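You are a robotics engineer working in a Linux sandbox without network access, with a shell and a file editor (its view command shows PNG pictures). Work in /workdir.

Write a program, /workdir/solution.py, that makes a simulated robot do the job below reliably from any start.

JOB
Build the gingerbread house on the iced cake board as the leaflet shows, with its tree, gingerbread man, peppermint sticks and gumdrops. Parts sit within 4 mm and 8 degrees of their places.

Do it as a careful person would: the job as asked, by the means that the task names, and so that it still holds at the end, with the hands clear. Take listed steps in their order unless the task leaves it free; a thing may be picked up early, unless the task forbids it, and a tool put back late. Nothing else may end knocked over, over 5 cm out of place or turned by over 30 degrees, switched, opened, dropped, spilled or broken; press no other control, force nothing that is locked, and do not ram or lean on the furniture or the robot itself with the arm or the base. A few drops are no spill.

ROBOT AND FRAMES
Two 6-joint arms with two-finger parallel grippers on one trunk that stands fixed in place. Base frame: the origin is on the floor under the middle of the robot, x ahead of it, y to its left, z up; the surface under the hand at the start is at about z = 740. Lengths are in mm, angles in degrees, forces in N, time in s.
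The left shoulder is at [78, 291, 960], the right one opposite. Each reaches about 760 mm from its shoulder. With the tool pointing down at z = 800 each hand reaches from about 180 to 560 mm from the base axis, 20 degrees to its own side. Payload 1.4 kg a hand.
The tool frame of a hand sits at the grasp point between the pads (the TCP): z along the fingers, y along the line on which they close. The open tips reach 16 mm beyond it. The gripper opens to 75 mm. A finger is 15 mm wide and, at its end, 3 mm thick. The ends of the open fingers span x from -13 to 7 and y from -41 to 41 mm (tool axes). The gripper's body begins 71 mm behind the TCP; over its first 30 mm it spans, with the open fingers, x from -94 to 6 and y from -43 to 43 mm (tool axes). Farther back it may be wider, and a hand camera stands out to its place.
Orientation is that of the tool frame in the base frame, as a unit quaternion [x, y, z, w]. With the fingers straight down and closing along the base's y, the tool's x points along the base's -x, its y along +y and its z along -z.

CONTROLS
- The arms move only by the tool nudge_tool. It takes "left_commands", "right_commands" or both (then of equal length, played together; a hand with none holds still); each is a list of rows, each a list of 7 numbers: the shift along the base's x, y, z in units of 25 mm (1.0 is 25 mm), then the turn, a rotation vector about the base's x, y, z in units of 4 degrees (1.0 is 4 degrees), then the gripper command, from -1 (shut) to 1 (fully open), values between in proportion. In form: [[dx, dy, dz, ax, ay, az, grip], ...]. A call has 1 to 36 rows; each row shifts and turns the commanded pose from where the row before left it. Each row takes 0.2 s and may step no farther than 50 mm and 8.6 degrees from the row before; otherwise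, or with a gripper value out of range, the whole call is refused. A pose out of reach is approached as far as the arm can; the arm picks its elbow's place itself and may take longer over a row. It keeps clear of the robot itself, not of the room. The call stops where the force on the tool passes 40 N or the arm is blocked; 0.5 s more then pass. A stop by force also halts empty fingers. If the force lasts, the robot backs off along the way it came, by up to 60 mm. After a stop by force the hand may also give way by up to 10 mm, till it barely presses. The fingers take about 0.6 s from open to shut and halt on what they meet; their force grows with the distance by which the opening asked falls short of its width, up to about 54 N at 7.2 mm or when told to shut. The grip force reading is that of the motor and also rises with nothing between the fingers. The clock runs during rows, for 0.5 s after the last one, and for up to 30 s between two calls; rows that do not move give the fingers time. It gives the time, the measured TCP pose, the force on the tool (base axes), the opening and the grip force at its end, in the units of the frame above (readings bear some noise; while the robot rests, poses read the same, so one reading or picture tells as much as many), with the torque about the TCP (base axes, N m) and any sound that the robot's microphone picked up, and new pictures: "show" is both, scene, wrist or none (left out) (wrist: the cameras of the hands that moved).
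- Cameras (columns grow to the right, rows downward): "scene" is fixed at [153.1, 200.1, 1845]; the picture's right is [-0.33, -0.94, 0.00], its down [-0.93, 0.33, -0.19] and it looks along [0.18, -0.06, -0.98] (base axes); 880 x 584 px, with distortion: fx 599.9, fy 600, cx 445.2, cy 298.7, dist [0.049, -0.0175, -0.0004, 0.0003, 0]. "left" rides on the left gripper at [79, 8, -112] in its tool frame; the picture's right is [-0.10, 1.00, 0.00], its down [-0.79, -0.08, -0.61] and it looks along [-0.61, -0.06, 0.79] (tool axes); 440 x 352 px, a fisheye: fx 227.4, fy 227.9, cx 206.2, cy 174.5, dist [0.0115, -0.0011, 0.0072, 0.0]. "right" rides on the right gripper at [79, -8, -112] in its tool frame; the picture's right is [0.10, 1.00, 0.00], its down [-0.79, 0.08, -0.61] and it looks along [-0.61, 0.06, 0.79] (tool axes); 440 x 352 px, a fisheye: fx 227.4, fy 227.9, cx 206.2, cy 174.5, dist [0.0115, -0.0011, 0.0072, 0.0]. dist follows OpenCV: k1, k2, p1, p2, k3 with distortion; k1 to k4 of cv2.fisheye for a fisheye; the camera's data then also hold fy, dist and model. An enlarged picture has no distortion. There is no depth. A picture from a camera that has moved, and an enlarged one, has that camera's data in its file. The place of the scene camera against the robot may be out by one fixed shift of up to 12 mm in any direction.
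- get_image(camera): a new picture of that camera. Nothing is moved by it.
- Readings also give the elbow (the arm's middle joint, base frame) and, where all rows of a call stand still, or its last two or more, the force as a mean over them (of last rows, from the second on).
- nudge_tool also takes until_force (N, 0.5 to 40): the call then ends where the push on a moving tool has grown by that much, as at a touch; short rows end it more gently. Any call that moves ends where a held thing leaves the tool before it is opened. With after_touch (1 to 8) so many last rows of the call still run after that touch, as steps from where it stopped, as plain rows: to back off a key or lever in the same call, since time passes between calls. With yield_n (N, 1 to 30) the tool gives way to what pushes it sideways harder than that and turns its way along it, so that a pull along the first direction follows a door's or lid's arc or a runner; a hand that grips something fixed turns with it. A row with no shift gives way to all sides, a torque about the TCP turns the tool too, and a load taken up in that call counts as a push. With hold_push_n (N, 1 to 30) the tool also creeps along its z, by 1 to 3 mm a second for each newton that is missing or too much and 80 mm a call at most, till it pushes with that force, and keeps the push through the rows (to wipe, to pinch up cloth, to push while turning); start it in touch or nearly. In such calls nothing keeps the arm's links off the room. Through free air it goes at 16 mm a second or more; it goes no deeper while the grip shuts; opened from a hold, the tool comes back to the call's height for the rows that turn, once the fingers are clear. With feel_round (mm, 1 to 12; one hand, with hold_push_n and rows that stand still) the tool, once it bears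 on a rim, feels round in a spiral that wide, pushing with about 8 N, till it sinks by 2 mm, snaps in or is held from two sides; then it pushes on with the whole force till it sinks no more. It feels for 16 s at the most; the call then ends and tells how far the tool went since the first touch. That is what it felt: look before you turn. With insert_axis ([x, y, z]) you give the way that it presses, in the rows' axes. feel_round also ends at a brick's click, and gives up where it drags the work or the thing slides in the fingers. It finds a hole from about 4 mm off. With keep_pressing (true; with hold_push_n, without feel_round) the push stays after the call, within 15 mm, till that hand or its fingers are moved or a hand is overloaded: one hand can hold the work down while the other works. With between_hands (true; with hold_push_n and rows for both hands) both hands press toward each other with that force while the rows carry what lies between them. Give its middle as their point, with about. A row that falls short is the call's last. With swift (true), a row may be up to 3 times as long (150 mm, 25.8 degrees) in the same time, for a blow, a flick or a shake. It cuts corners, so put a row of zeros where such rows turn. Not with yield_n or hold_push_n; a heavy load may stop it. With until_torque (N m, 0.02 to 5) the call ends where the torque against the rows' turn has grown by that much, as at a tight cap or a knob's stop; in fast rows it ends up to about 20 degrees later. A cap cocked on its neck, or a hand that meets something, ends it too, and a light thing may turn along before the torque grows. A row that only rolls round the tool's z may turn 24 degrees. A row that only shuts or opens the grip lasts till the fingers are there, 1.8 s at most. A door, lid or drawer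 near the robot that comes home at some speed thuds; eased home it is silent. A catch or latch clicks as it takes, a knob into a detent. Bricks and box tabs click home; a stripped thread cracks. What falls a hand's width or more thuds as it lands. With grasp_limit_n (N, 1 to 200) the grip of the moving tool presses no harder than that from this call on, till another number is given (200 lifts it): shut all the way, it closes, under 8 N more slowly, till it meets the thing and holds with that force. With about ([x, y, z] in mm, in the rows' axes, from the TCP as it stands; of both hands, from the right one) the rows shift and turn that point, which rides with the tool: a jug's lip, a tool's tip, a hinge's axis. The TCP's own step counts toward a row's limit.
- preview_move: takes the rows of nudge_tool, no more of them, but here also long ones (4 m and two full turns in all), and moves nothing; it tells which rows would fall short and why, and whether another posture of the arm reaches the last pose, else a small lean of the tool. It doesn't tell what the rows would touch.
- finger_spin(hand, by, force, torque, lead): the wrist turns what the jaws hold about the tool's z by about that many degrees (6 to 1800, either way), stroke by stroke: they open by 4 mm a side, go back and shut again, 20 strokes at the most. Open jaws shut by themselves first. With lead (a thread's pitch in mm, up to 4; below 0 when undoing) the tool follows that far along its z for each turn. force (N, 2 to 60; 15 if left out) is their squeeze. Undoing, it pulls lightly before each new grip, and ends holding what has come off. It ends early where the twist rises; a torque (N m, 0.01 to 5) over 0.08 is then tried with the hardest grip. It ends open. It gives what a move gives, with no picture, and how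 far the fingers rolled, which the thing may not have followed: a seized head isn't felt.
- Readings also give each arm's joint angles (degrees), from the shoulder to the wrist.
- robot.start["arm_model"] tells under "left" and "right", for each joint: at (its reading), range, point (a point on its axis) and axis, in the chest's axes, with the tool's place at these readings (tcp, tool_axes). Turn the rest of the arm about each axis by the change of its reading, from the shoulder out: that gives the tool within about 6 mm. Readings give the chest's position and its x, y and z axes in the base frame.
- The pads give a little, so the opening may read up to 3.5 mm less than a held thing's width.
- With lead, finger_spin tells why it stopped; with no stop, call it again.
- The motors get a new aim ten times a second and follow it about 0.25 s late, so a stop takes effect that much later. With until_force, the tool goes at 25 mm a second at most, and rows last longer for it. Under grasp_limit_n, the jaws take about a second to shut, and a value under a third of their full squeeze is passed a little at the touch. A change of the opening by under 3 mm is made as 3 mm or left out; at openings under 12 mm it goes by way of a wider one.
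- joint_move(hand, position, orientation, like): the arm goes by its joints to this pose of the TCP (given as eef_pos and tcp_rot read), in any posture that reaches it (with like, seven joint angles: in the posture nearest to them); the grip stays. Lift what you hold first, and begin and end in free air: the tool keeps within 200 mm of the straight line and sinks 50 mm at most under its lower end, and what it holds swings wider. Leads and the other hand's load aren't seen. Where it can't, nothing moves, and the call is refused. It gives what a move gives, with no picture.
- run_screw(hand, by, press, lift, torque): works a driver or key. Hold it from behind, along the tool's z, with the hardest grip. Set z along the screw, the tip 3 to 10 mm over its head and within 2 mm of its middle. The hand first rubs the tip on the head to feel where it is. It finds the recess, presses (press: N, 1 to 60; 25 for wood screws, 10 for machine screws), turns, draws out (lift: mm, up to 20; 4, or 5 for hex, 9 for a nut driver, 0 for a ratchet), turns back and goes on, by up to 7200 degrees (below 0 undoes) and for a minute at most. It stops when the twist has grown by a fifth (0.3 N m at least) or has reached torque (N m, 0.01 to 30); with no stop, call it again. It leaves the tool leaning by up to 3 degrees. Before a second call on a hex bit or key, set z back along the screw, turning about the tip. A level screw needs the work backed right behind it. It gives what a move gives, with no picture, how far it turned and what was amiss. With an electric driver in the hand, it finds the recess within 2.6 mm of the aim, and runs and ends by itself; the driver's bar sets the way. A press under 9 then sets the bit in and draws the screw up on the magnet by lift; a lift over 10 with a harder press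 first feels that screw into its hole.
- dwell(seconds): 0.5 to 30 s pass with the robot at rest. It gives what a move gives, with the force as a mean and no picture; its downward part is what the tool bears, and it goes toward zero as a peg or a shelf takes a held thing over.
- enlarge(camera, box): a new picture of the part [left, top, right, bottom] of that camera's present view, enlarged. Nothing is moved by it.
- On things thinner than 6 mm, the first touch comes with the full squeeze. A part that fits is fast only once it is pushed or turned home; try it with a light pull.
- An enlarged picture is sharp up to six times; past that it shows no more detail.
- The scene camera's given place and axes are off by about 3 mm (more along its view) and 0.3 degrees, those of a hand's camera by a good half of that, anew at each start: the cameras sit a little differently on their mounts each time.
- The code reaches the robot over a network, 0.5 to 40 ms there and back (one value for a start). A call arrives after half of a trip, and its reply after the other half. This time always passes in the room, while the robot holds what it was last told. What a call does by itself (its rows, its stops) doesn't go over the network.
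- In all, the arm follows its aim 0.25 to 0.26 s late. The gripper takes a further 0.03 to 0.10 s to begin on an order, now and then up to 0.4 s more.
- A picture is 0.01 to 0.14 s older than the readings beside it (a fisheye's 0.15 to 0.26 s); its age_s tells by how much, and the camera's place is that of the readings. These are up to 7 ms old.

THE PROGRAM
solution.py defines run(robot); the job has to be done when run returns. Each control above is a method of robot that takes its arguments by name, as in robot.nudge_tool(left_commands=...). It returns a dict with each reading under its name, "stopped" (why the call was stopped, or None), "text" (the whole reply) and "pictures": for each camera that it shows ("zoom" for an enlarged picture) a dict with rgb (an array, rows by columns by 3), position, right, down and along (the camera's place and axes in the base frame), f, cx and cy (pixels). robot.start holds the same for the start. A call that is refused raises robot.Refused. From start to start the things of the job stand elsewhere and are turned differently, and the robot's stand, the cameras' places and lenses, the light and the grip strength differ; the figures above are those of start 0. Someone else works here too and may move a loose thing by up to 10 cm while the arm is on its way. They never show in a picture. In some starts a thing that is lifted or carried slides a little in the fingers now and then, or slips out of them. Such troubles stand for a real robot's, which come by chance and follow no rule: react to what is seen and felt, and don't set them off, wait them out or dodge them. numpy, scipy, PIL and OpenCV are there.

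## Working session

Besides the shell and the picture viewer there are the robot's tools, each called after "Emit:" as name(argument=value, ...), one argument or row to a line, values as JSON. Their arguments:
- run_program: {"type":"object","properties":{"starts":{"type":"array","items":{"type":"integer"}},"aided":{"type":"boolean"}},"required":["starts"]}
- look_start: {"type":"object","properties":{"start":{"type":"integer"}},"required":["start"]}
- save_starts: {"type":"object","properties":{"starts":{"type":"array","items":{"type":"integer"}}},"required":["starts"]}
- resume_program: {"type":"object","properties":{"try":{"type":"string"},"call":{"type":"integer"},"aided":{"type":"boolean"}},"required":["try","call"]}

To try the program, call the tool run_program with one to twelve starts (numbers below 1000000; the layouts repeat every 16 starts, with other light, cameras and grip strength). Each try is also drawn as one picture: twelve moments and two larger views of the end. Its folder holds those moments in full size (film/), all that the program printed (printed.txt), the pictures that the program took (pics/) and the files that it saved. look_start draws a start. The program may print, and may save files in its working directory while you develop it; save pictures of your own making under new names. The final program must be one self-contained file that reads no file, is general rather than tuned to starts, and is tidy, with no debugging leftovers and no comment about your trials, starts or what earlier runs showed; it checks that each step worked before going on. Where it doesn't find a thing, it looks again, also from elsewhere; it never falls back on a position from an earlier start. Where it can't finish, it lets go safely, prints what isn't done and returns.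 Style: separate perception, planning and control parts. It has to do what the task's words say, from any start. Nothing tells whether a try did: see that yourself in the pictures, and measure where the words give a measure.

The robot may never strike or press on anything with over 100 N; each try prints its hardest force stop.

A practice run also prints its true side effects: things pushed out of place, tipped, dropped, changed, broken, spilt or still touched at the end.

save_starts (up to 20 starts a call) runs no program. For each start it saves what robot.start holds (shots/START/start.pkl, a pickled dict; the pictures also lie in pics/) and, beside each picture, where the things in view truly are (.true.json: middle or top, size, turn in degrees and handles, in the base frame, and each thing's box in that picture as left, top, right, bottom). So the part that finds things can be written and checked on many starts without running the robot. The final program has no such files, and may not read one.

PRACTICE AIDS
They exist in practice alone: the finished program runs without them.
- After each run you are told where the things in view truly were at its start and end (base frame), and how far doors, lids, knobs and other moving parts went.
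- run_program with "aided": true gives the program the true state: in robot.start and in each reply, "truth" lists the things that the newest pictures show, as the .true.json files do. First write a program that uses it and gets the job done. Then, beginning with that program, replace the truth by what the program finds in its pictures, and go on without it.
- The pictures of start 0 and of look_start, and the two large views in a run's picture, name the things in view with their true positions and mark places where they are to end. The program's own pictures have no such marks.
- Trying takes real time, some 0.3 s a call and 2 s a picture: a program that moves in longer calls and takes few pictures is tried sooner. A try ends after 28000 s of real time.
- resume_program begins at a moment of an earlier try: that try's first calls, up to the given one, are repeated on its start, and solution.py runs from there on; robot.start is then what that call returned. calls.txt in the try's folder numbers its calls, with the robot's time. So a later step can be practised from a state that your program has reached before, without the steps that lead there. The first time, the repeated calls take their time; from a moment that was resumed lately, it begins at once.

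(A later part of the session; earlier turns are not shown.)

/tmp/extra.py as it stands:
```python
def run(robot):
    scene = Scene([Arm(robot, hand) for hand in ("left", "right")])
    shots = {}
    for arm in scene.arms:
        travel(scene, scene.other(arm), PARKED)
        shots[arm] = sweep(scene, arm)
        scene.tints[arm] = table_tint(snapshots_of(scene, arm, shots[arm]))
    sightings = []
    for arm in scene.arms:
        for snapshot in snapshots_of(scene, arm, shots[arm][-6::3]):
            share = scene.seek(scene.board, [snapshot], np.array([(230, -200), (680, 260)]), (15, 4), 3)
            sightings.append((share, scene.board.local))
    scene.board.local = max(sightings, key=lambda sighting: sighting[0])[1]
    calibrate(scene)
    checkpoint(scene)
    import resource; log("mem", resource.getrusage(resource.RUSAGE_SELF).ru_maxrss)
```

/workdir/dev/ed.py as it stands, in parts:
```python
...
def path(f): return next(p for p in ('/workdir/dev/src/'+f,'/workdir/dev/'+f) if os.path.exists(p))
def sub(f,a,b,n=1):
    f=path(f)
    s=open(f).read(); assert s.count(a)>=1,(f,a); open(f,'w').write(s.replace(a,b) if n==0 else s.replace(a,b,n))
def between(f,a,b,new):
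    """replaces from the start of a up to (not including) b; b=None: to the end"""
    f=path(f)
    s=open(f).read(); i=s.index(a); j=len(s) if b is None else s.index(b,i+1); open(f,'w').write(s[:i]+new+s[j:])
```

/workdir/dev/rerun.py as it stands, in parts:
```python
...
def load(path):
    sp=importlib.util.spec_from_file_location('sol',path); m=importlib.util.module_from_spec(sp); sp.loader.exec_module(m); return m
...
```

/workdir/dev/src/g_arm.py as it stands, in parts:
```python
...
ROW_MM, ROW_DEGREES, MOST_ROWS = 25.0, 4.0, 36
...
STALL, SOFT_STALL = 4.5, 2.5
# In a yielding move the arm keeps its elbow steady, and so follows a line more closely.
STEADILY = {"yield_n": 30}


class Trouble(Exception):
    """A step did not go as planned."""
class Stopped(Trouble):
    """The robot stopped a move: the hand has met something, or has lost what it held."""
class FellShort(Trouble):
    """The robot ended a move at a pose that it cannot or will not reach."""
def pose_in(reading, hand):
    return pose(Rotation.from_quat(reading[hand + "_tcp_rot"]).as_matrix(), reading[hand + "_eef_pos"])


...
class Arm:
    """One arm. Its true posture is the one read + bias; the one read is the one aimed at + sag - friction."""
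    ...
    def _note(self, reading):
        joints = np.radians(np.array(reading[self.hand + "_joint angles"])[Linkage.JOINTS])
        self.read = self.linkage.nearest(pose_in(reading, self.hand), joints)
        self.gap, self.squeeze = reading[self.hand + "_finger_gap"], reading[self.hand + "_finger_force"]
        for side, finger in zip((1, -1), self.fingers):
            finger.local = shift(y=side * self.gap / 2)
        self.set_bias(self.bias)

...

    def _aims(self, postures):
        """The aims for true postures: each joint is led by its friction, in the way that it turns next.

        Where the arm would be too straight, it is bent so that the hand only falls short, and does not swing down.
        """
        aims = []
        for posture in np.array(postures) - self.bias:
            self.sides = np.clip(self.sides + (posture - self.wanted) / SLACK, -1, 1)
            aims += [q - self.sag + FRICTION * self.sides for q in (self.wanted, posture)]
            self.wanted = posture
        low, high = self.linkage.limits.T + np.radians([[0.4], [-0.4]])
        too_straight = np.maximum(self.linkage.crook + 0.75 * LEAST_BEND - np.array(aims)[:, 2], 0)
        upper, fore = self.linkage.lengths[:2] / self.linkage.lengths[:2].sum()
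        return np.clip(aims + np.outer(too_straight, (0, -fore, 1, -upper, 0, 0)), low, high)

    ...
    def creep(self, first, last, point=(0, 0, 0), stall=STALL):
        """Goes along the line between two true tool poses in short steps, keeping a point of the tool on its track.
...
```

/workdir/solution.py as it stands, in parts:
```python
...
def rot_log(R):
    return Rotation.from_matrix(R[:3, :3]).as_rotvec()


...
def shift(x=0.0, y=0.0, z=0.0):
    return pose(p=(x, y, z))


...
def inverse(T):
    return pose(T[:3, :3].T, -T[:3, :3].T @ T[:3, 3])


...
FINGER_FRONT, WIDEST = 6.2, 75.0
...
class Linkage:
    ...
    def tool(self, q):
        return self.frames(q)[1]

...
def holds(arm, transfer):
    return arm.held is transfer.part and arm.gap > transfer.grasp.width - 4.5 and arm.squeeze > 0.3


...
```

View /tmp/v.png

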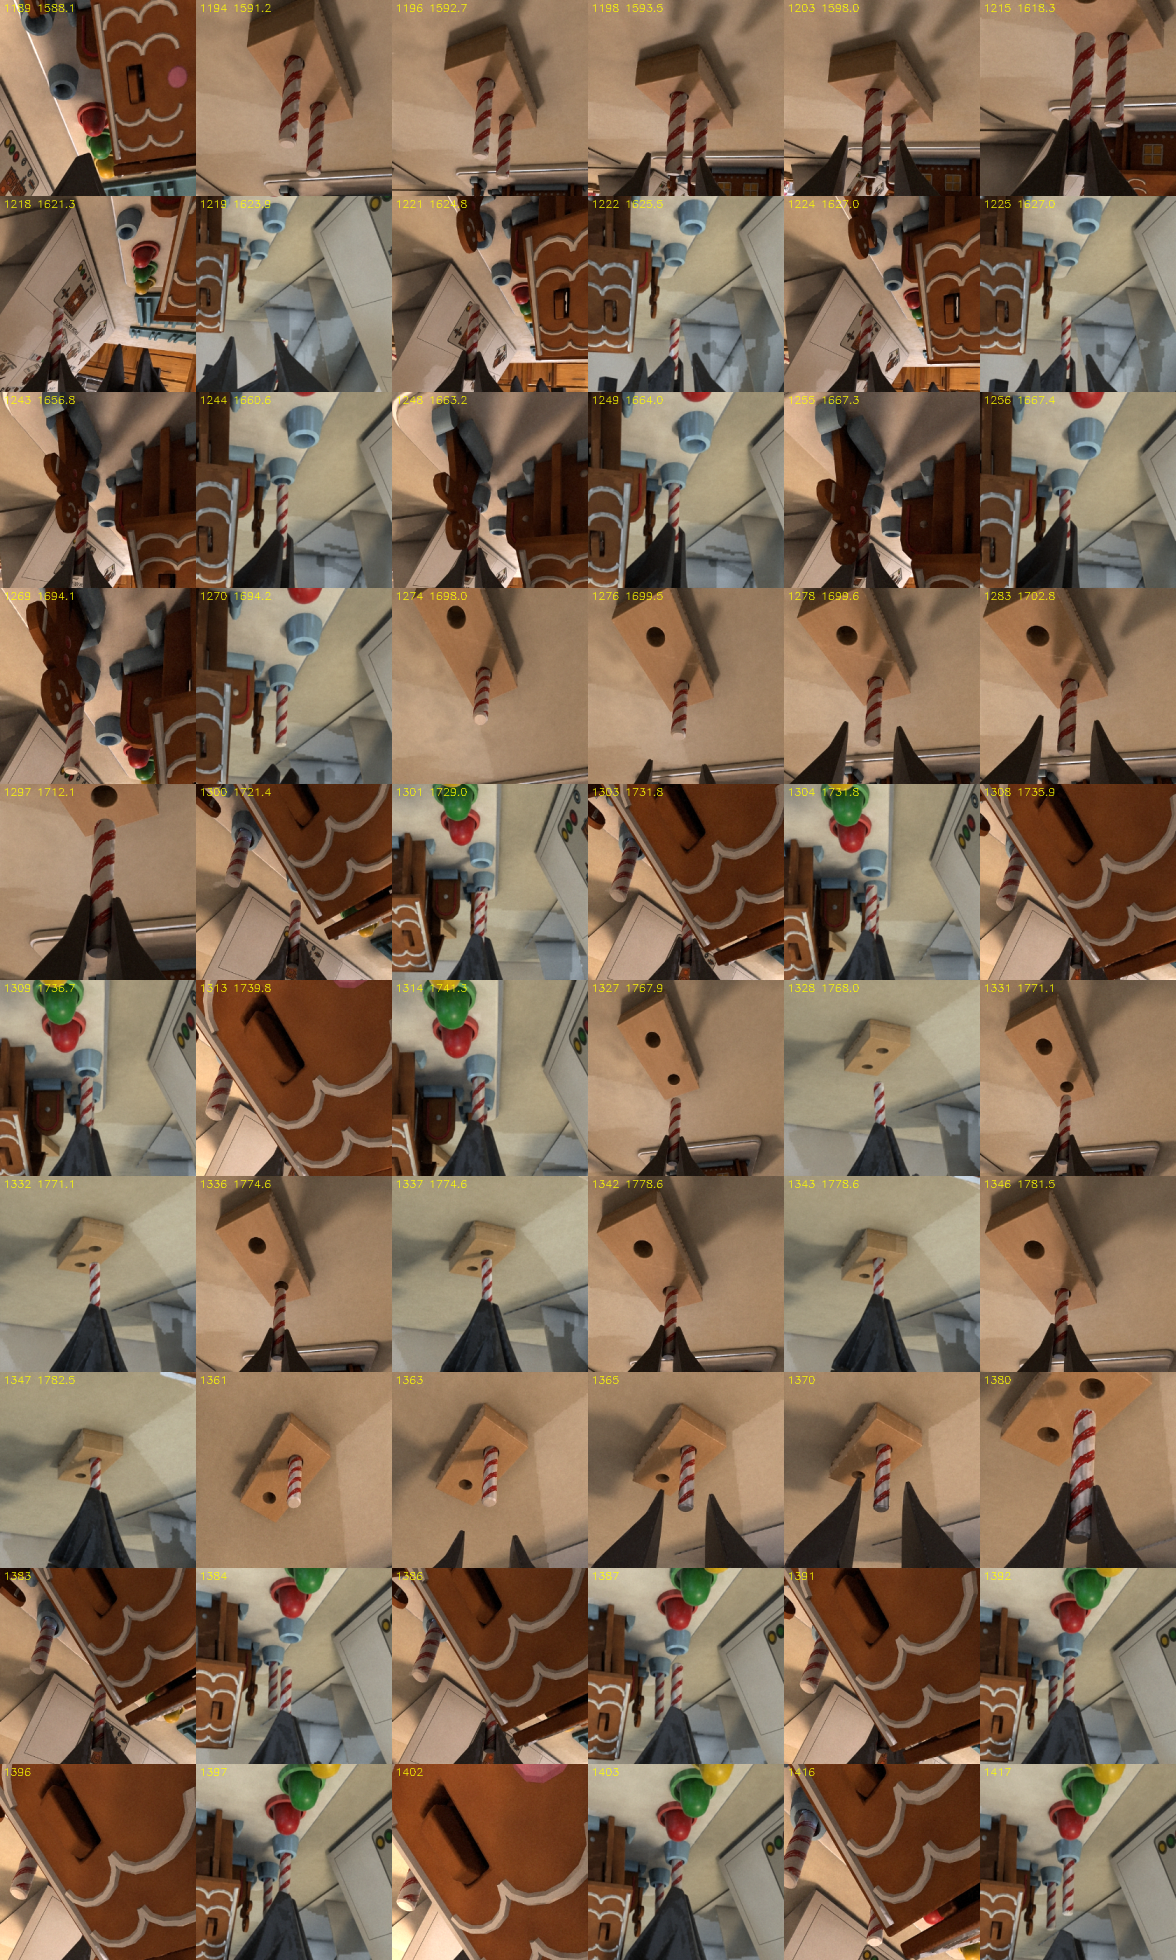

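```bash
cd /workdir/dev; cat x_sticks.py; cat build.py; cat ed.py; grep -h "left the tool" ../runs/05[0-8]*/printed.txt | cut -c1-150 | head -30; grep -n "def _send" -r src; head -30 ../solution.py; ls ../runs | tail -28 | tr '\n' ' '
```

```text
_orig_leaflet = leaflet
def leaflet():
    return [_orig_leaflet()[-1]]
"""build.py [final | extra.py]: joins src/*.py into /workdir/solution.py"""
import sys,glob,re
arg=sys.argv[1] if len(sys.argv)>1 else ''
parts=[]
for f in sorted(glob.glob('/workdir/dev/src/?_*.py')):
    s=open(f).read(); s=re.sub(r'^from [a-z]_\w+ import \*\n+','',s,flags=re.M); parts.append(s.strip('\n'))
s='\n\n\n'.join(parts)+'\n'
if arg=='final':
    s=re.sub(r'^\s*log\(.*\n','',s,flags=re.M); s=re.sub(r'^.*# DEV\n','',s,flags=re.M)
else:
    if arg: s+='\n\n'+open(arg).read()
    s+=open('/workdir/dev/recorder.py').read()
open('/workdir/solution.py','w').write(s); compile(s,'solution.py','exec'); print(len(s.splitlines()),'lines')
import os
def path(f): return next(p for p in ('/workdir/dev/src/'+f,'/workdir/dev/'+f) if os.path.exists(p))
def sub(f,a,b,n=1):
    f=path(f)
    s=open(f).read(); assert s.count(a)>=1,(f,a); open(f,'w').write(s.replace(a,b) if n==0 else s.replace(a,b,n))
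def between(f,a,b,new):
    """replaces from the start of a up to (not including) b; b=None: to the end"""
    f=path(f)
    s=open(f).read(); i=s.index(a); j=len(s) if b is None else s.index(b,i+1); open(f,'w').write(s[:i]+new+s[j:])
CRASH <run_path>.Stopped: stopped in row 1 (right hand): the held thing left the tool; the commanded pose is now the measured one
CRASH <run_path>.Stopped: stopped in row 1 (right hand): the held thing left the tool; the commanded pose is now the measured one
CRASH <run_path>.Stopped: stopped in row 1 (right hand): the held thing left the tool; the commanded pose is now the measured one
Setback with the roof: stopped in row 5 (right hand): the held thing left the tool; the commanded pose is now the measured one
Setback with the green gumdrop: stopped in row 6 (right hand): the held thing left the tool; the commanded pose is now the measured one
Setback with the roof: stopped in row 7 (right hand): the held thing left the tool; the commanded pose is now the measured one
Setback with the roof: stopped in row 13 (right hand): the held thing left the tool; the commanded pose is now the measured one
Setback with the chimney: stopped in row 12 (right hand): the held thing left the tool; the commanded pose is now the measured one
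Setback with the chimney: stopped in row 13 (right hand): the held thing left the tool; the commanded pose is now the measured one
Setback with the stick: stopped in row 1 (right hand): the held thing left the tool; the commanded pose is now the measured one
Setback with the stick: stopped in row 1 (right hand): the held thing left the tool; the commanded pose is now the measured one
src/g_arm.py:112:    def _send(self, poses, **options):
"""Builds the gingerbread house on the iced cake board.

The hands' cameras find the things by fitting outlines of their known shapes, and the same fits correct where the soft
arms truly are. Each part is taken by the arm and grasp that leave most room, lowered into its seat in short steps
while the other hand watches, let go and checked. A step that fails is undone and tried again in another way.

Parts of this file: geometry and the kit, perception, planning, control, and the job itself (run, at the end).
Lengths are in mm; angles are in degrees where they are written out, and in radians in postures and twists.
"""
from contextlib import ExitStack, contextmanager, suppress
from copy import copy
from functools import lru_cache
from itertools import product

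import cv2
import numpy as np
from scipy.optimize import least_squares, nnls
from scipy.spatial import ConvexHull, cKDTree
from scipy.spatial.transform import Rotation

# ======================================================================================
# Geometry: poses (4 x 4, mm) and meshes
# ======================================================================================

X, Y, Z = np.eye(3)


def unit(v):
    v = np.asarray(v, float)
    return v / np.maximum(np.linalg.norm(v, axis=-1, keepdims=True), 1e-12)
054_start97 054_start98 055_start101 055_start109 055_start97 055_start98 056_start109 056_start98 057_start112 057_start113 057_start114 057_start115 057_start116 057_start117 057_start118 057_start119 057_start120 057_start121 058_start122 058_start123 058_start124 058_start125 058_start126 058_start127 058_start128 058_start129 058_start130 058_start131 
```

```bash
cd /workdir; for d in runs/056*; do echo == $d; grep -v "^ " $d/printed.txt | cut -c1-170 | tail -40; done; cat dev/recorder.py | head -70
```

```text
== runs/056_start109
The right hand has set the stick.
The right hand has set the stick.
The house is built.
== runs/056_start98
The right hand has set the stick.
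The right hand has set the stick.
The house is built.


# ---------------- development only ----------------
import pickle as _pickle, sys as _sys, traceback as _tb, time as _time
class _Recorder:
    def __init__(s, robot):
        s._r, s.start, s.Refused, s.n = robot, robot.start, robot.Refused, 0
        s._f = open('calls.pkl', 'wb'); s._dump('start', {}, robot.start); s.clock = 0; s.base = 0; s.truth = robot.start.get('truth')
    def _dump(s, name, args, reply):
        light = dict(reply)
        if 'pictures' in light: light['pictures'] = {k: {a: b for a, b in p.items() if a != 'rgb'} for k, p in light['pictures'].items()}
        _pickle.dump((s.n, name, args, light), s._f); s._f.flush()
    def __getattr__(s, name):
        def call(**args):
            s.n += 1
            reply = getattr(s._r, name)(**args); s._dump(name, args, reply); s.clock = reply.get('clock', s.clock)
            if reply.get('truth'):
                t = reply['truth']; t = t['things'] if isinstance(t, dict) else t; names = {x['name'] for x in t}
                old = s.truth or []; old = old['things'] if isinstance(old, dict) else old
                s.truth = t + [x for x in old if sum(y['name'] == x['name'] for y in t) < sum(y['name'] == x['name'] for y in old) and all(np.linalg.norm(np.subtract(y['centre'], x['centre'])) > 6 or y['name'] != x['name'] or ('tree' in x['name'] and abs((y['yaw'] - x['yaw'] + 90) % 180 - 90) > 45) for y in t)]
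            return reply
        return call
_LOG = None; _ROBOT = None
def _f(a):
    if isinstance(a, (float, np.floating)): return f'{a:.2f}'
    if isinstance(a, np.ndarray): return '[' + ' '.join(f'{v:.1f}' for v in a.ravel()) + ']'
    if isinstance(a, (list, tuple)): return '(' + ','.join(_f(v) for v in a) + ')'
    return str(a)
def log(*a):
    print(f'[{_ROBOT.n} {_ROBOT.clock:.0f}s]', *map(_f, a), file=_LOG, flush=True)
def degrees_of(T):
    v = pose_twist(T); v[3:] = np.degrees(v[3:]); return v
_SCENE = None
_view_init = View.__init__
def _numbered(s, picture, camera):
    _view_init(s, picture, camera); s.n = _ROBOT.n if _ROBOT else 0
View.__init__ = _numbered
def _bodies():
    return [*_SCENE.things, _SCENE.mount, *(b for a in _SCENE.arms for b in (*a.parts, a.camera))]
def show(fit, views):
    import os
    B = _bodies(); ix = lambda b: B.index(b) if b in B else None
    with open('looks.pkl', 'ab') as f:
        _pickle.dump(dict(n=_ROBOT.n, bodies=[(b.name, b.local, ix(b.parent), _SCENE.places.get(b)) for b in B], views=[(v.n, ix(v.camera)) for v in views],
                          free=[ix(b) for b in fit.free], start=fit.start, prior=np.diag(fit.prior) ** -0.5, watched=sorted({ix(o.body) for o in fit.outlines}), truth=_ROBOT.truth,
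                          tints=[_SCENE.tints.get(a) for a in _SCENE.arms]), f)
    os.makedirs('fits', exist_ok=True); ims = []
    for view in views:
        im = np.clip(view.rgb[..., ::-1] * (150 / max(np.percentile(view.rgb, 80), 30)), 0, 255).astype('u1').copy()
        for o in fit.outlines:
            if o.view is not view: continue
            px = view.pixels(apply(inverse(view.camera.world) @ o.body.world, o.points))
            for p, mi, w in zip(px, o.misses(), o.weight):
                if np.isfinite(p).all() and np.abs(p).max() < 2000:
                    cv2.circle(im, tuple(np.round(p * 16).astype(int).tolist()), 14, (0, 255, 0) if w > 0.3 and abs(mi) < 1.8 else (0, 0, 255), -1, cv2.LINE_AA, 4)
        pad = np.zeros((440, 440, 3), 'u1'); pad[:im.shape[0], :im.shape[1]] = im[:440, :440]; ims.append(pad)
    cv2.imwrite(f'fits/{_ROBOT.n:04d}.jpg', np.hstack(ims))
def true_place(part, transfer):
    if getattr(getattr(transfer, "step", None), "site", None): return None
    t = _ROBOT.truth
    if not t: return None
    t = t['things'] if isinstance(t, dict) else t
    b = [x for x in t if 'board' in x['name']]
    if b: _ROBOT.board = b[0]
    b = _ROBOT.board; B = inverse(shift(*b['centre'][:2], 750) @ turn(Z, b['yaw'])); c = apply(transfer.place, part.corners().mean(axis=0))
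    key = part.name.split()[-1] if 'tree' not in part.name else 'tree'
    t = [x for x in t if key in x['name']]
    if not t: return None
    x = min(t, key=lambda x: np.linalg.norm(apply(B, x['centre']) - c))
    return transfer.place[:3, :3].T @ (apply(B, x['centre']) - c), int((x['yaw'] - b['yaw'] + 45) % 90 - 45), x['tilt']
```

```bash
cd /workdir/dev; sed -n 1,22p src/g_arm.py; sed -n 108,130p src/g_arm.py
cat > /tmp/fix.py <<'E'
import sys; sys.path.insert(0,'/workdir/dev')
from ed import *
between('g_arm.py','    def _send(self, poses, **options):','    def _aims(self, postures):','''    def _play(self, poses, options):
        line = [self.aim, *poses]
        rows = [[*((b[:3, 3] - a[:3, 3]) / ROW_MM).tolist(),
                 *(np.degrees(rot_log(b @ inverse(a))) / ROW_DEGREES).tolist(), 2 * self.opening / WIDEST - 1]
                for a, b in zip(line, line[1:])]
        try:
            reply = self.robot.nudge_tool(**{self.hand + "_commands": rows}, **options)
        except self.robot.Refused as refusal:
            self.wanted = self.read
            raise FellShort(str(refusal)) from refusal
        self._note(reply)
        self.aim = self.linkage.tool(self.read) if reply["stopped"] else line[-1]
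        return reply

    def _false_alarm(self, stop):
        """A move may end at its outset for a part that is only lightly pinched, though the fingers still bear on it."""
        lost_at_outset = stop and "row 1 " in stop and "left the tool" in stop
        return lost_at_outset and self.held and self.opening > 0 and self.squeeze > LEAST_SQUEEZE

    def _send(self, poses, **options):
        for first in range(0, len(poses), MOST_ROWS):
            for _ in range(MOST_ALARMS):
                reply = self._play(poses[first:first + MOST_ROWS], options)
                if not self._false_alarm(reply["stopped"]):
                    break
            if reply["stopped"] or "out of reach" in reply["text"]:
                self.aim, self.wanted = self.linkage.tool(self.read), self.read
                raise Stopped(reply["stopped"]) if reply["stopped"] else FellShort(f"the {self.hand} arm does not reach")

''')
sub('g_arm.py','STEADILY = {"yield_n": 30}\n','STEADILY = {"yield_n": 30}\n# The grip force (N) from which the fingers bear on something, and how often a move is begun that ends in a false alarm.\nLEAST_SQUEEZE, MOST_ALARMS = 0.3, 4\n')
import glob
f=[p for p in glob.glob('/workdir/dev/src/*.py') if 'arm.squeeze > 0.3' in open(p).read()]; print(f)
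sub(f[0].split('/')[-1],'arm.squeeze > 0.3','arm.squeeze > LEAST_SQUEEZE')
E
./py /tmp/fix.py; ./py build.py final; cp ../solution.py bak/solution_final_c.py; ./py lint.py; diff bak/solution_final_b.py bak/solution_final_c.py
cat > /tmp/mkprobe.py <<'E'
import pickle,base64,numpy as np,zlib
s=pickle.load(open('/workdir/shots/3/start.pkl','rb'))
s={k:v for k,v in s.items() if k!='truth'}
for p in s['pictures'].values(): p['rgb']=np.zeros_like(p['rgb'])
blob=base64.b64encode(zlib.compress(pickle.dumps(s))).decode()
src=open('/workdir/dev/bak/solution_final_c.py').read()+f'''

import pickle as _p, base64 as _b, zlib as _z, time as _t
_START=_p.loads(_z.decompress(_b.b64decode("{blob}")))
class _Talk:
    def __init__(s, robot): s.r, s.Refused, s.start, s.n, s.alarms = robot, robot.Refused, _START, 0, 0
    def nudge_tool(s, **a):
        r = s.r.nudge_tool(**a); s.n += 1; s.alarms += bool(r["stopped"])
        print(s.n, len(a["right_commands"]), "rows", r["clock"], np.round(r["right_eef_pos"], 1), "gap", r["right_finger_gap"], "squeeze", r["right_finger_force"], r["stopped"] or "")
        return r
def run(robot):
    print(robot.start["text"][:900])
    talk = _Talk(robot); arm = Arm(talk, "right")
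    arm._note(robot.start); arm.aim, arm.wanted, arm.opening, arm.held = pose_in(robot.start, "right"), arm.read, 8.5, arm.tool
    def go(dz):
        try:
            T = arm.tool.world; print("creep", dz, "arrived", arm.creep(T, shift(z=dz) @ T, (0, 0, 0), 3 * STALL))
        except Trouble as e: print("TROUBLE", e)
    go(22)
    for i in range(14):
        robot.enlarge(camera="right", box=[130, 40, 290, 200]) if i % 4 == 0 else None
        _t.sleep(1.5); go(4 if i % 2 else -4)
    robot.enlarge(camera="right", box=[130, 40, 290, 200])
    print("calls", talk.n, "stops", talk.alarms)
'''
open('/workdir/solution.py','w').write(src)
E
./py /tmp/mkprobe.py; ./py -c "
import sys; sys.path.insert(0,'/workdir')
import solution as S, numpy as np
class R:
    class Refused(Exception): pass
    start=dict(S._START,text='x'); k=0
    def enlarge(s,**a): return {}
    def nudge_tool(s,**a):
        s.k+=1; r=dict(S._START,text='',right_finger_force=2.0); r['stopped']='stopped in row 1 (right hand): the held thing left the tool' if s.k%3==1 else None; return r
S._t.sleep=lambda x:None
S.run(R())" | tail -8; rm -rf ../__pycache__
```

```text
from f_kinematics import *

# ======================================================================================
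# Control: one arm with its hand and camera
# ======================================================================================

ROW_MM, ROW_DEGREES, MOST_ROWS = 25.0, 4.0, 36
TRAVEL_PACE, CAREFUL_PACE, FINE_PACE = 34.0, 12.0, 4.0
# Friction and play leave a joint short of its aim by the same amount only if it always comes from the same side.
USUAL_SIDES = np.array([1, 1, 1, -1, 1, 1])
# An arm that swings farther inward meets the mast behind the shoulders.
LEAST_BEND, MOST_SWING = np.radians([9, 92])
RUN_UP = np.radians([0.9, 0.6, 1.2, 1.2, 1.8, 5.0])
FRICTION, SLACK = np.radians([0.1, 0.4, 0.2, 0.55, 0.25, 0.2]), np.radians(0.15)
MOST_SAG = np.radians([1.5, 2.5, 4.0, 3.5, 2.5, 3.0])
CREEP_STEP, CREEP_GAIN, ARRIVED, CLOSE_ENOUGH = 3.0, 0.5, 0.6, 0.25
# A joint that has to turn faster than this (per mm of the way) cannot be kept from turning back.
BRISK = np.radians(0.06)
# How far the tool may fall behind its aim before it counts as held up; the arm presses with about 0.8 N for each mm.
STALL, SOFT_STALL = 4.5, 2.5
# In a yielding move the arm keeps its elbow steady, and so follows a line more closely.
STEADILY = {"yield_n": 30}
        speed = np.minimum(np.minimum(np.arange(count) + 1, count - np.arange(count)), 3)
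        marks = np.cumsum(speed) / speed.sum() * way[-1]
        return list(self.linkage.tool(np.stack([np.interp(marks, way, joint) for joint in fine.T], axis=1)))

    def _send(self, poses, **options):
        for first in range(0, len(poses), MOST_ROWS):
            line = [self.aim, *poses[first:first + MOST_ROWS]]
            rows = [[*((b[:3, 3] - a[:3, 3]) / ROW_MM).tolist(),
                     *(np.degrees(rot_log(b @ inverse(a))) / ROW_DEGREES).tolist(), 2 * self.opening / WIDEST - 1]
                    for a, b in zip(line, line[1:])]
            try:
                reply = self.robot.nudge_tool(**{self.hand + "_commands": rows}, **options)
            except self.robot.Refused as refusal:
                log("REFUSED", refusal)
                self.wanted = self.read
                raise FellShort(str(refusal)) from refusal
            self._note(reply)
            self.aim = line[-1]
            if reply["stopped"] or "out of reach" in reply["text"]:
                log("INTERRUPTED", self.hand, reply["stopped"], [l for l in reply["text"].split("\n") if "reach" in l])
                self.aim, self.wanted = self.linkage.tool(self.read), self.read
                raise Stopped(reply["stopped"]) if reply["stopped"] else FellShort(f"the {self.hand} arm does not reach")

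['/workdir/dev/src/l_handle.py']
2764 lines
undefined []
unused ['run']
long lines 
933a934,935
> # The grip force (N) from which the fingers bear on something, and how often a move is begun that ends in a false alarm.
> LEAST_SQUEEZE, MOST_ALARMS = 0.3, 4
1022a1025,1043
>     def _play(self, poses, options):
>         line = [self.aim, *poses]
>         rows = [[*((b[:3, 3] - a[:3, 3]) / ROW_MM).tolist(),
>                  *(np.degrees(rot_log(b @ inverse(a))) / ROW_DEGREES).tolist(), 2 * self.opening / WIDEST - 1]
>                 for a, b in zip(line, line[1:])]
>         try:
>             reply = self.robot.nudge_tool(**{self.hand + "_commands": rows}, **options)
>         except self.robot.Refused as refusal:
>             self.wanted = self.read
>             raise FellShort(str(refusal)) from refusal
>         self._note(reply)
>         self.aim = self.linkage.tool(self.read) if reply["stopped"] else line[-1]
>         return reply
> 
>     def _false_alarm(self, stop):
>         """A move may end at its outset for a part that is only lightly pinched, though the fingers still bear on it."""
>         lost_at_outset = stop and "row 1 " in stop and "left the tool" in stop
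>         return lost_at_outset and self.held and self.opening > 0 and self.squeeze > LEAST_SQUEEZE
> 
1025,1035c1046,1049
<             line = [self.aim, *poses[first:first + MOST_ROWS]]
<             rows = [[*((b[:3, 3] - a[:3, 3]) / ROW_MM).tolist(),
<                      *(np.degrees(rot_log(b @ inverse(a))) / ROW_DEGREES).tolist(), 2 * self.opening / WIDEST - 1]
<                     for a, b in zip(line, line[1:])]
<             try:
<                 reply = self.robot.nudge_tool(**{self.hand + "_commands": rows}, **options)
<             except self.robot.Refused as refusal:
<                 self.wanted = self.read
<                 raise FellShort(str(refusal)) from refusal
<             self._note(reply)
<             self.aim = line[-1]
---
>             for _ in range(MOST_ALARMS):
>                 reply = self._play(poses[first:first + MOST_ROWS], options)
>                 if not self._false_alarm(reply["stopped"]):
>                     break
2236c2250
<     return arm.held is transfer.part and arm.gap > transfer.grasp.width - 4.5 and arm.squeeze > 0.3
---
>     return arm.held is transfer.part and arm.gap > transfer.grasp.width - 4.5 and arm.squeeze > LEAST_SQUEEZE
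108 1 rows 0.0 [ 278.  -434.1  956.4] gap 74.9 squeeze 2.0 
109 1 rows 0.0 [ 278.  -434.1  956.4] gap 74.9 squeeze 2.0 stopped in row 1 (right hand): the held thing left the tool
110 1 rows 0.0 [ 278.  -434.1  956.4] gap 74.9 squeeze 2.0 
111 1 rows 0.0 [ 278.  -434.1  956.4] gap 74.9 squeeze 2.0 
112 1 rows 0.0 [ 278.  -434.1  956.4] gap 74.9 squeeze 2.0 stopped in row 1 (right hand): the held thing left the tool
113 1 rows 0.0 [ 278.  -434.1  956.4] gap 74.9 squeeze 2.0 
creep 4 arrived False
calls 113 stops 38
```

Emit:
resume_program(
  try="058_start131",
  call=1034,
)

```text
start 131: the program ran to its end; ended at 1366 s after 27 calls; force stops 0; side effects: ginger stick0 is still touched; picture: runs/059_start131/film.png
truly, at the start (base frame, mm): iced cake board middle [440.0, 10.0, 752.0], turned 19.0 degrees; gingerbread wall middle [350.0, 251.0, 779.0], turned -92.0 degrees; doorway gable middle [454.0, 247.0, 801.0], turned -92.0 degrees; tree half middle [511.0, 416.0, 789.0], turned -88.0 degrees; gingerbread roof middle [310.0, -223.0, 752.0], turned -5.0 degrees; gingerbread wall middle [402.0, 249.0, 779.0], turned -92.0 degrees; window gable middle [506.0, 245.0, 801.0], turned -92.0 degrees; tree half middle [563.0, 417.0, 789.0], turned -88.0 degrees; gingerbread roof middle [450.0, -230.0, 752.0], turned 12.0 degrees; gingerbread door cookie middle [407.0, 413.0, 773.0], turned -88.0 degrees; gingerbread man middle [459.0, 414.0, 778.0], turned -88.0 degrees; gingerbread chimney middle [367.0, -375.0, 763.0], turned 1.0 degrees; peppermint stick middle [573.0, -220.0, 775.0], turned -78.0 degrees; peppermint stick middle [582.0, -259.0, 775.0], turned -78.0 degrees; red gumdrop middle [455.0, -343.0, 750.0], turned 17.0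 degrees; green gumdrop middle [474.0, -429.0, 750.0], turned -95.0 degrees
truly, at the end (base frame, mm): iced cake board middle [440.0, 11.0, 752.0], turned 19.0 degrees; gingerbread wall middle [367.0, 8.0, 781.0], turned -71.0 degrees; doorway gable middle [423.0, -22.0, 803.0], turned 19.0 degrees; tree half middle [512.0, 79.0, 791.0], turned -161.0 degrees; gingerbread roof middle [448.0, 37.0, 839.0], turned 19.0 degrees; gingerbread wall middle [448.0, 37.0, 781.0], turned -71.0 degrees; window gable middle [393.0, 69.0, 803.0], turned 19.0 degrees; tree half middle [514.0, 79.0, 791.0], turned 109.0 degrees; gingerbread roof middle [368.0, 10.0, 839.0], turned -161.0 degrees; gingerbread door cookie middle [409.0, -52.0, 775.0], turned -71.0 degrees; gingerbread man middle [369.0, -92.0, 780.0], turned -161.0 degrees; gingerbread chimney middle [408.0, 24.0, 877.0], turned 19.0 degrees; peppermint stick middle [414.0, -91.0, 805.0], turned 18.0 degrees; peppermint stick middle [582.0, -259.0, 775.0], turned -78.0 degrees; red gumdrop middle [509.0, -44.0, 759.0], turned 157.0 degrees; green gumdrop middle [541.0, -33.0, 759.0], turned 4.0 degrees
clock: 1326.1
left_eef_pos: [289.3, 1.0, 934.9]
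left_tcp_rot: [-0.052, 0.897, -0.297, 0.323]
left_wrist_force: [0.3, 0.0, 0.5]
left_ft_torque: [0.05, 0.02, -0.01]
left_finger_gap: 15.8
left_finger_force: 0.1
left_joint angles: [51.4, -9.4, 0.0, 139.9, -1.9, 99.6, 53.4]
left_elbow: [46.0, 318.2, 1220.1]
right_eef_pos: [416.8, -92.5, 806.9]
right_tcp_rot: [0.696, -0.656, -0.222, -0.191]
right_wrist_force: [0.3, 0.9, 0.9]
right_ft_torque: [-0.01, 0.01, 0.04]
right_finger_gap: 8.7
right_finger_force: 9.3
right_joint angles: [22.6, 34.3, 0.0, 102.1, 32.8, 57.6, -67.7]
right_elbow: [215.9, -235.0, 1178.0]
right joints allow a turn about the tool's z of: [190.0, -50.0]
chest position: [0.2, -0.0, 960.1]
chest axes: [[1.0, 0.0, 0.0], [0.0, 1.0, 0.0], [0.0, 0.0, 1.0]]
1 1 rows 1326.8 [418.  -92.  808.5] gap 8.7 squeeze 9.4 
2 1 rows 1327.5 [418.1 -92.1 811.1] gap 8.7 squeeze 9.1 
3 1 rows 1328.3 [417.6 -92.  814.4] gap 8.7 squeeze 8.9 
4 1 rows 1329.0 [417.5 -92.9 817.7] gap 8.7 squeeze 9.2 
5 1 rows 1329.7 [417.4 -92.8 820.7] gap 8.7 squeeze 9.0 
6 1 rows 1330.4 [417.1 -92.7 824. ] gap 8.7 squeeze 8.9 
7 1 rows 1331.1 [416.5 -92.6 826.9] gap 8.7 squeeze 8.4 
8 1 rows 1331.8 [416.5 -92.6 828.8] gap 8.7 squeeze 9.0 
creep 22 arrived True
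9 2 rows 1334.3 [415.3 -92.8 824. ] gap 8.7 squeeze 9.0 
creep -4 arrived True
10 2 rows 1336.7 [416.9 -92.6 828.4] gap 8.7 squeeze 9.3 
creep 4 arrived True
11 2 rows 1339.1 [415.1 -93.  824.2] gap 8.7 squeeze 9.1 
creep -4 arrived True
12 2 rows 1341.5 [416.7 -92.5 828.7] gap 8.7 squeeze 9.5 
creep 4 arrived True
13 2 rows 1344.0 [415.  -92.8 824. ] gap 8.7 squeeze 8.7 
creep -4 arrived True
14 2 rows 1346.4 [416.7 -92.2 828.5] gap 8.7 squeeze 8.6 
creep 4 arrived True
15 2 rows 1348.8 [415.1 -93.  823.8] gap 8.7 squeeze 9.0 
creep -4 arrived True
16 2 rows 1351.2 [416.9 -92.3 828.3] gap 8.7 squeeze 9.2 
creep 4 arrived True
17 2 rows 1353.7 [415.4 -93.  823.8] gap 8.7 squeeze 8.5 
creep -4 arrived True
18 2 rows 1356.1 [416.9 -92.7 829. ] gap 8.7 squeeze 8.9 
creep 4 arrived True
19 2 rows 1358.5 [415.  -92.9 824. ] gap 8.7 squeeze 9.2 
creep -4 arrived True
20 2 rows 1360.9 [416.7 -92.5 828.5] gap 8.7 squeeze 9.1 
creep 4 arrived True
21 2 rows 1363.4 [415.  -93.2 823.4] gap 8.7 squeeze 9.7 
creep -4 arrived True
22 2 rows 1365.8 [416.3 -92.8 828.6] gap 8.7 squeeze 9.2 
creep 4 arrived True
calls 22 stops 0
```

```bash
cd /workdir; cp dev/bak/solution_final_b.py solution.py; ls runs/059_start131 runs/059_start131/pics | tail -20; tail -30 runs/059_start131/calls.txt | head -12
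```

```text
runs/059_start131:
calls.txt
film
film.png
pics
printed.txt
solution.py

runs/059_start131/pics:
1097_zoom.json
1097_zoom.png
1102_zoom.json
1102_zoom.png
1107_zoom.json
1107_zoom.png
1113_zoom.json
1113_zoom.png
1116_zoom.json
1116_zoom.png
1032 1324.6 s enlarge
1033 1324.6 s enlarge
1034 1326.1 s nudge_tool
1035 1326.8 s nudge_tool
1036 1327.5 s nudge_tool
1037 1328.3 s nudge_tool
1038 1329.0 s nudge_tool
1039 1329.7 s nudge_tool
1040 1330.4 s nudge_tool
1041 1331.1 s nudge_tool
1042 1331.8 s nudge_tool
1043 1331.8 s enlarge
```

```bash
cd /workdir/dev; ./py - <<'E'
s=open('/tmp/mkprobe.py').read()
a=s.index('    go(22)'); b=s.index('    robot.enlarge(camera="right", box=[130, 40, 290, 200])\n    print("calls"')
s=s[:a]+'''    go(-10)
    for side in ((1.5, 0), (-3, 0), (1.5, 1.5), (0, -3)):
        if talk.n > 48: break
        go(11); T = arm.tool.world
        try: arm.creep(T, shift(*side) @ T)
        except Trouble as e: print("TROUBLE", e)
        go(-11)
'''+s[b:]
s=s.replace('def run(robot):\n    print(robot.start["text"][:900])','_job = run\ndef run(robot):\n    if robot.start["clock"] < 100: return _job(robot)\n    print(robot.start["stopped"])').replace('3 * STALL','STALL')
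open('/tmp/mkprobe2.py','w').write(s)
E
./py /tmp/mkprobe2.py; ./py -c "compile(open('/workdir/solution.py').read(),'s','exec')"; tail -22 ../solution.py | cut -c1-150
```

```text
        r = s.r.nudge_tool(**a); s.n += 1; s.alarms += bool(r["stopped"])
        print(s.n, len(a["right_commands"]), "rows", r["clock"], np.round(r["right_eef_pos"], 1), "gap", r["right_finger_gap"], "squeeze", r["right_fi
        return r
_job = run
def run(robot):
    if robot.start["clock"] < 100: return _job(robot)
    print(robot.start["stopped"])
    talk = _Talk(robot); arm = Arm(talk, "right")
    arm._note(robot.start); arm.aim, arm.wanted, arm.opening, arm.held = pose_in(robot.start, "right"), arm.read, 8.5, arm.tool
    def go(dz):
        try:
            T = arm.tool.world; print("creep", dz, "arrived", arm.creep(T, shift(z=dz) @ T, (0, 0, 0), STALL))
        except Trouble as e: print("TROUBLE", e)
    go(-10)
    for side in ((1.5, 0), (-3, 0), (1.5, 1.5), (0, -3)):
        if talk.n > 48: break
        go(11); T = arm.tool.world
        try: arm.creep(T, shift(*side) @ T)
        except Trouble as e: print("TROUBLE", e)
        go(-11)
    robot.enlarge(camera="right", box=[130, 40, 290, 200])
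    print("calls", talk.n, "stops", talk.alarms)
```

Emit:
resume_program(
  try="058_start131",
  call=1034,
)

```text
start 131: the program ran to its end; ended at 1354 s after 37 calls; force stops 0; side effects: ginger stick0 is still touched; picture: runs/060_start131/film.png
truly, at the start (base frame, mm): iced cake board middle [440.0, 10.0, 752.0], turned 19.0 degrees; gingerbread wall middle [350.0, 251.0, 779.0], turned -92.0 degrees; doorway gable middle [454.0, 247.0, 801.0], turned -92.0 degrees; tree half middle [511.0, 416.0, 789.0], turned -88.0 degrees; gingerbread roof middle [310.0, -223.0, 752.0], turned -5.0 degrees; gingerbread wall middle [402.0, 249.0, 779.0], turned -92.0 degrees; window gable middle [506.0, 245.0, 801.0], turned -92.0 degrees; tree half middle [563.0, 417.0, 789.0], turned -88.0 degrees; gingerbread roof middle [450.0, -230.0, 752.0], turned 12.0 degrees; gingerbread door cookie middle [407.0, 413.0, 773.0], turned -88.0 degrees; gingerbread man middle [459.0, 414.0, 778.0], turned -88.0 degrees; gingerbread chimney middle [367.0, -375.0, 763.0], turned 1.0 degrees; peppermint stick middle [573.0, -220.0, 775.0], turned -78.0 degrees; peppermint stick middle [582.0, -259.0, 775.0], turned -78.0 degrees; red gumdrop middle [455.0, -343.0, 750.0], turned 17.0 degrees; green gumdrop middle [474.0, -429.0, 750.0], turned -95.0 degrees
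truly, at the end (base frame, mm): iced cake board middle [440.0, 11.0, 752.0], turned 19.0 degrees; gingerbread wall middle [366.0, 9.0, 781.0], turned -71.0 degrees; doorway gable middle [423.0, -22.0, 803.0], turned 19.0 degrees; tree half middle [512.0, 79.0, 791.0], turned -161.0 degrees; gingerbread roof middle [448.0, 36.0, 839.0], turned 19.0 degrees; gingerbread wall middle [447.0, 37.0, 781.0], turned -71.0 degrees; window gable middle [393.0, 68.0, 803.0], turned 19.0 degrees; tree half middle [514.0, 79.0, 791.0], turned 109.0 degrees; gingerbread roof middle [368.0, 9.0, 839.0], turned -161.0 degrees; gingerbread door cookie middle [409.0, -52.0, 775.0], turned -71.0 degrees; gingerbread man middle [369.0, -92.0, 780.0], turned -161.0 degrees; gingerbread chimney middle [408.0, 23.0, 877.0], turned 19.0 degrees; peppermint stick middle [414.0, -92.0, 781.0], turned 17.0 degrees; peppermint stick middle [582.0, -259.0, 775.0], turned -78.0 degrees; red gumdrop middle [509.0, -44.0, 759.0], turned 157.0 degrees; green gumdrop middle [541.0, -33.0, 759.0], turned 4.0 degrees
None
1 1 rows 1326.8 [416.3 -92.6 802.3] gap 9.0 squeeze 9.4 
2 1 rows 1328.2 [417.1 -91.  802.8] gap 9.3 squeeze 0.0 stopped in row 1 (right hand): the held thing left the tool; the commanded pose is now the measured one
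TROUBLE stopped in row 1 (right hand): the held thing left the tool; the commanded pose is now the measured one
3 1 rows 1329.0 [416.9 -90.7 806.3] gap 9.3 squeeze 0.1 
4 1 rows 1329.7 [417.8 -90.8 810.1] gap 9.3 squeeze 0.2 
5 1 rows 1330.4 [417.5 -91.  812.6] gap 9.3 squeeze 0.1 
6 1 rows 1331.1 [417.2 -91.5 813.6] gap 9.3 squeeze 0.1 
creep 11 arrived True
7 1 rows 1331.9 [416.8 -91.2 812.9] gap 9.3 squeeze 0.0 
8 1 rows 1332.6 [418.2 -91.8 812.1] gap 9.3 squeeze 0.1 
9 1 rows 1333.3 [418.7 -91.4 809.5] gap 9.3 squeeze 0.1 
10 1 rows 1334.0 [418.7 -91.  806.6] gap 9.3 squeeze 0.0 
11 1 rows 1334.7 [418.5 -91.1 803.6] gap 9.3 squeeze 0.1 
12 1 rows 1335.4 [418.3 -91.7 800.7] gap 9.3 squeeze 0.2 
creep -11 arrived True
13 2 rows 1336.4 [419.4 -91.1 805.6] gap 9.3 squeeze 0.0 
14 1 rows 1337.1 [420.  -90.9 808.9] gap 9.3 squeeze 0.1 
15 1 rows 1337.8 [419.4 -91.5 813. ] gap 9.3 squeeze 0.0 
creep 11 arrived True
16 1 rows 1338.5 [415.3 -91.6 811.2] gap 9.3 squeeze 0.0 
17 1 rows 1339.2 [414.1 -92.  806.3] gap 9.3 squeeze 0.1 
18 1 rows 1340.0 [414.6 -92.2 803.4] gap 9.3 squeeze 0.1 
19 1 rows 1340.7 [414.7 -91.2 800.4] gap 9.3 squeeze 0.0 
creep -11 arrived True
20 1 rows 1341.4 [416.8 -90.6 805.5] gap 9.3 squeeze 0.1 
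21 1 rows 1342.1 [415.8 -90.8 808.8] gap 9.3 squeeze 0.1 
22 1 rows 1342.8 [415.1 -90.8 810.9] gap 9.3 squeeze 0.0 
creep 11 arrived True
23 1 rows 1343.7 [414.5 -90.5 810. ] gap 9.3 squeeze 0.0 
24 1 rows 1344.4 [416.6 -89.4 809.2] gap 9.3 squeeze 0.0 
25 1 rows 1345.1 [416.1 -88.7 806. ] gap 9.3 squeeze 0.1 
26 1 rows 1345.8 [416.8 -88.8 803.4] gap 9.3 squeeze 0.1 
27 1 rows 1346.5 [416.5 -88.7 800.1] gap 9.3 squeeze 0.1 
28 1 rows 1347.3 [416.9 -89.3 798.3] gap 9.3 squeeze 0.0 
creep -11 arrived True
29 1 rows 1348.0 [417.2 -88.7 802.4] gap 9.3 squeeze 0.1 
30 1 rows 1348.7 [418.5 -88.1 807. ] gap 9.3 squeeze 0.1 
31 1 rows 1349.4 [417.7 -89.1 809.1] gap 9.3 squeeze 0.0 
creep 11 arrived True
32 1 rows 1350.2 [416.  -93.1 808.5] gap 9.3 squeeze 0.0 
33 1 rows 1351.1 [417.  -93.4 802.8] gap 7.4 squeeze 24.0 
34 1 rows 1352.3 [417.1 -93.6 799.7] gap 8.1 squeeze 2.2 
35 1 rows 1353.0 [416.5 -93.3 798.6] gap 8.1 squeeze 1.8 
36 1 rows 1353.7 [416.9 -93.7 797.7] gap 8.1 squeeze 2.7 
creep -11 arrived True
calls 36 stops 1
```

```bash
cd /workdir; cp dev/bak/solution_final_b.py solution.py
```

```text
(no output)
```

```bash
cd /workdir; cmp solution.py dev/bak/solution_final_b.py && cmp solution.py runs/058_start122/solution.py && cmp solution.py runs/058_start131/solution.py && echo "solution.py is the version run on 122-131"; grep -c "_Talk\|_false_alarm\|pickle\|open(" solution.py; dev/py -c "compile(open('/workdir/solution.py').read(),'s','exec'); print('compiles')"; grep -h "Setback\|Giving\|Not done" runs/058_start*/printed.txt | cut -c1-110; tail -qn1 runs/058_start*/printed.txt | sort | uniq -c
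```

```text
solution.py is the version run on 122-131
2
compiles
Setback with the chimney: stopped in row 12 (right hand): the held thing left the tool; the commanded pose is 
Setback with the chimney: stopped in row 13 (right hand): the held thing left the tool; the commanded pose is 
Setback with the chimney: the chimney does not go into its place
Setback with the stick: stopped in row 1 (right hand): the held thing left the tool; the commanded pose is now
Setback with the board: lost sight of the board
Setback with the chimney: the chimney is off its place
Setback with the stick: stopped in row 1 (right hand): the held thing left the tool; the commanded pose is now
Giving up a step: the stick is not to be found
Not done: stick, stick
      1 Not done: stick, stick
      9 The house is built.
```

```bash
cd /workdir; grep -n "_Talk\|_false_alarm\|pickle\|open(" solution.py
```

```text
1473:    def is_open(self, first, last, gap, load, margin, slope):
1496:            return self.is_open(np.array(a), np.array(b), gap, load, margin, slope)
```

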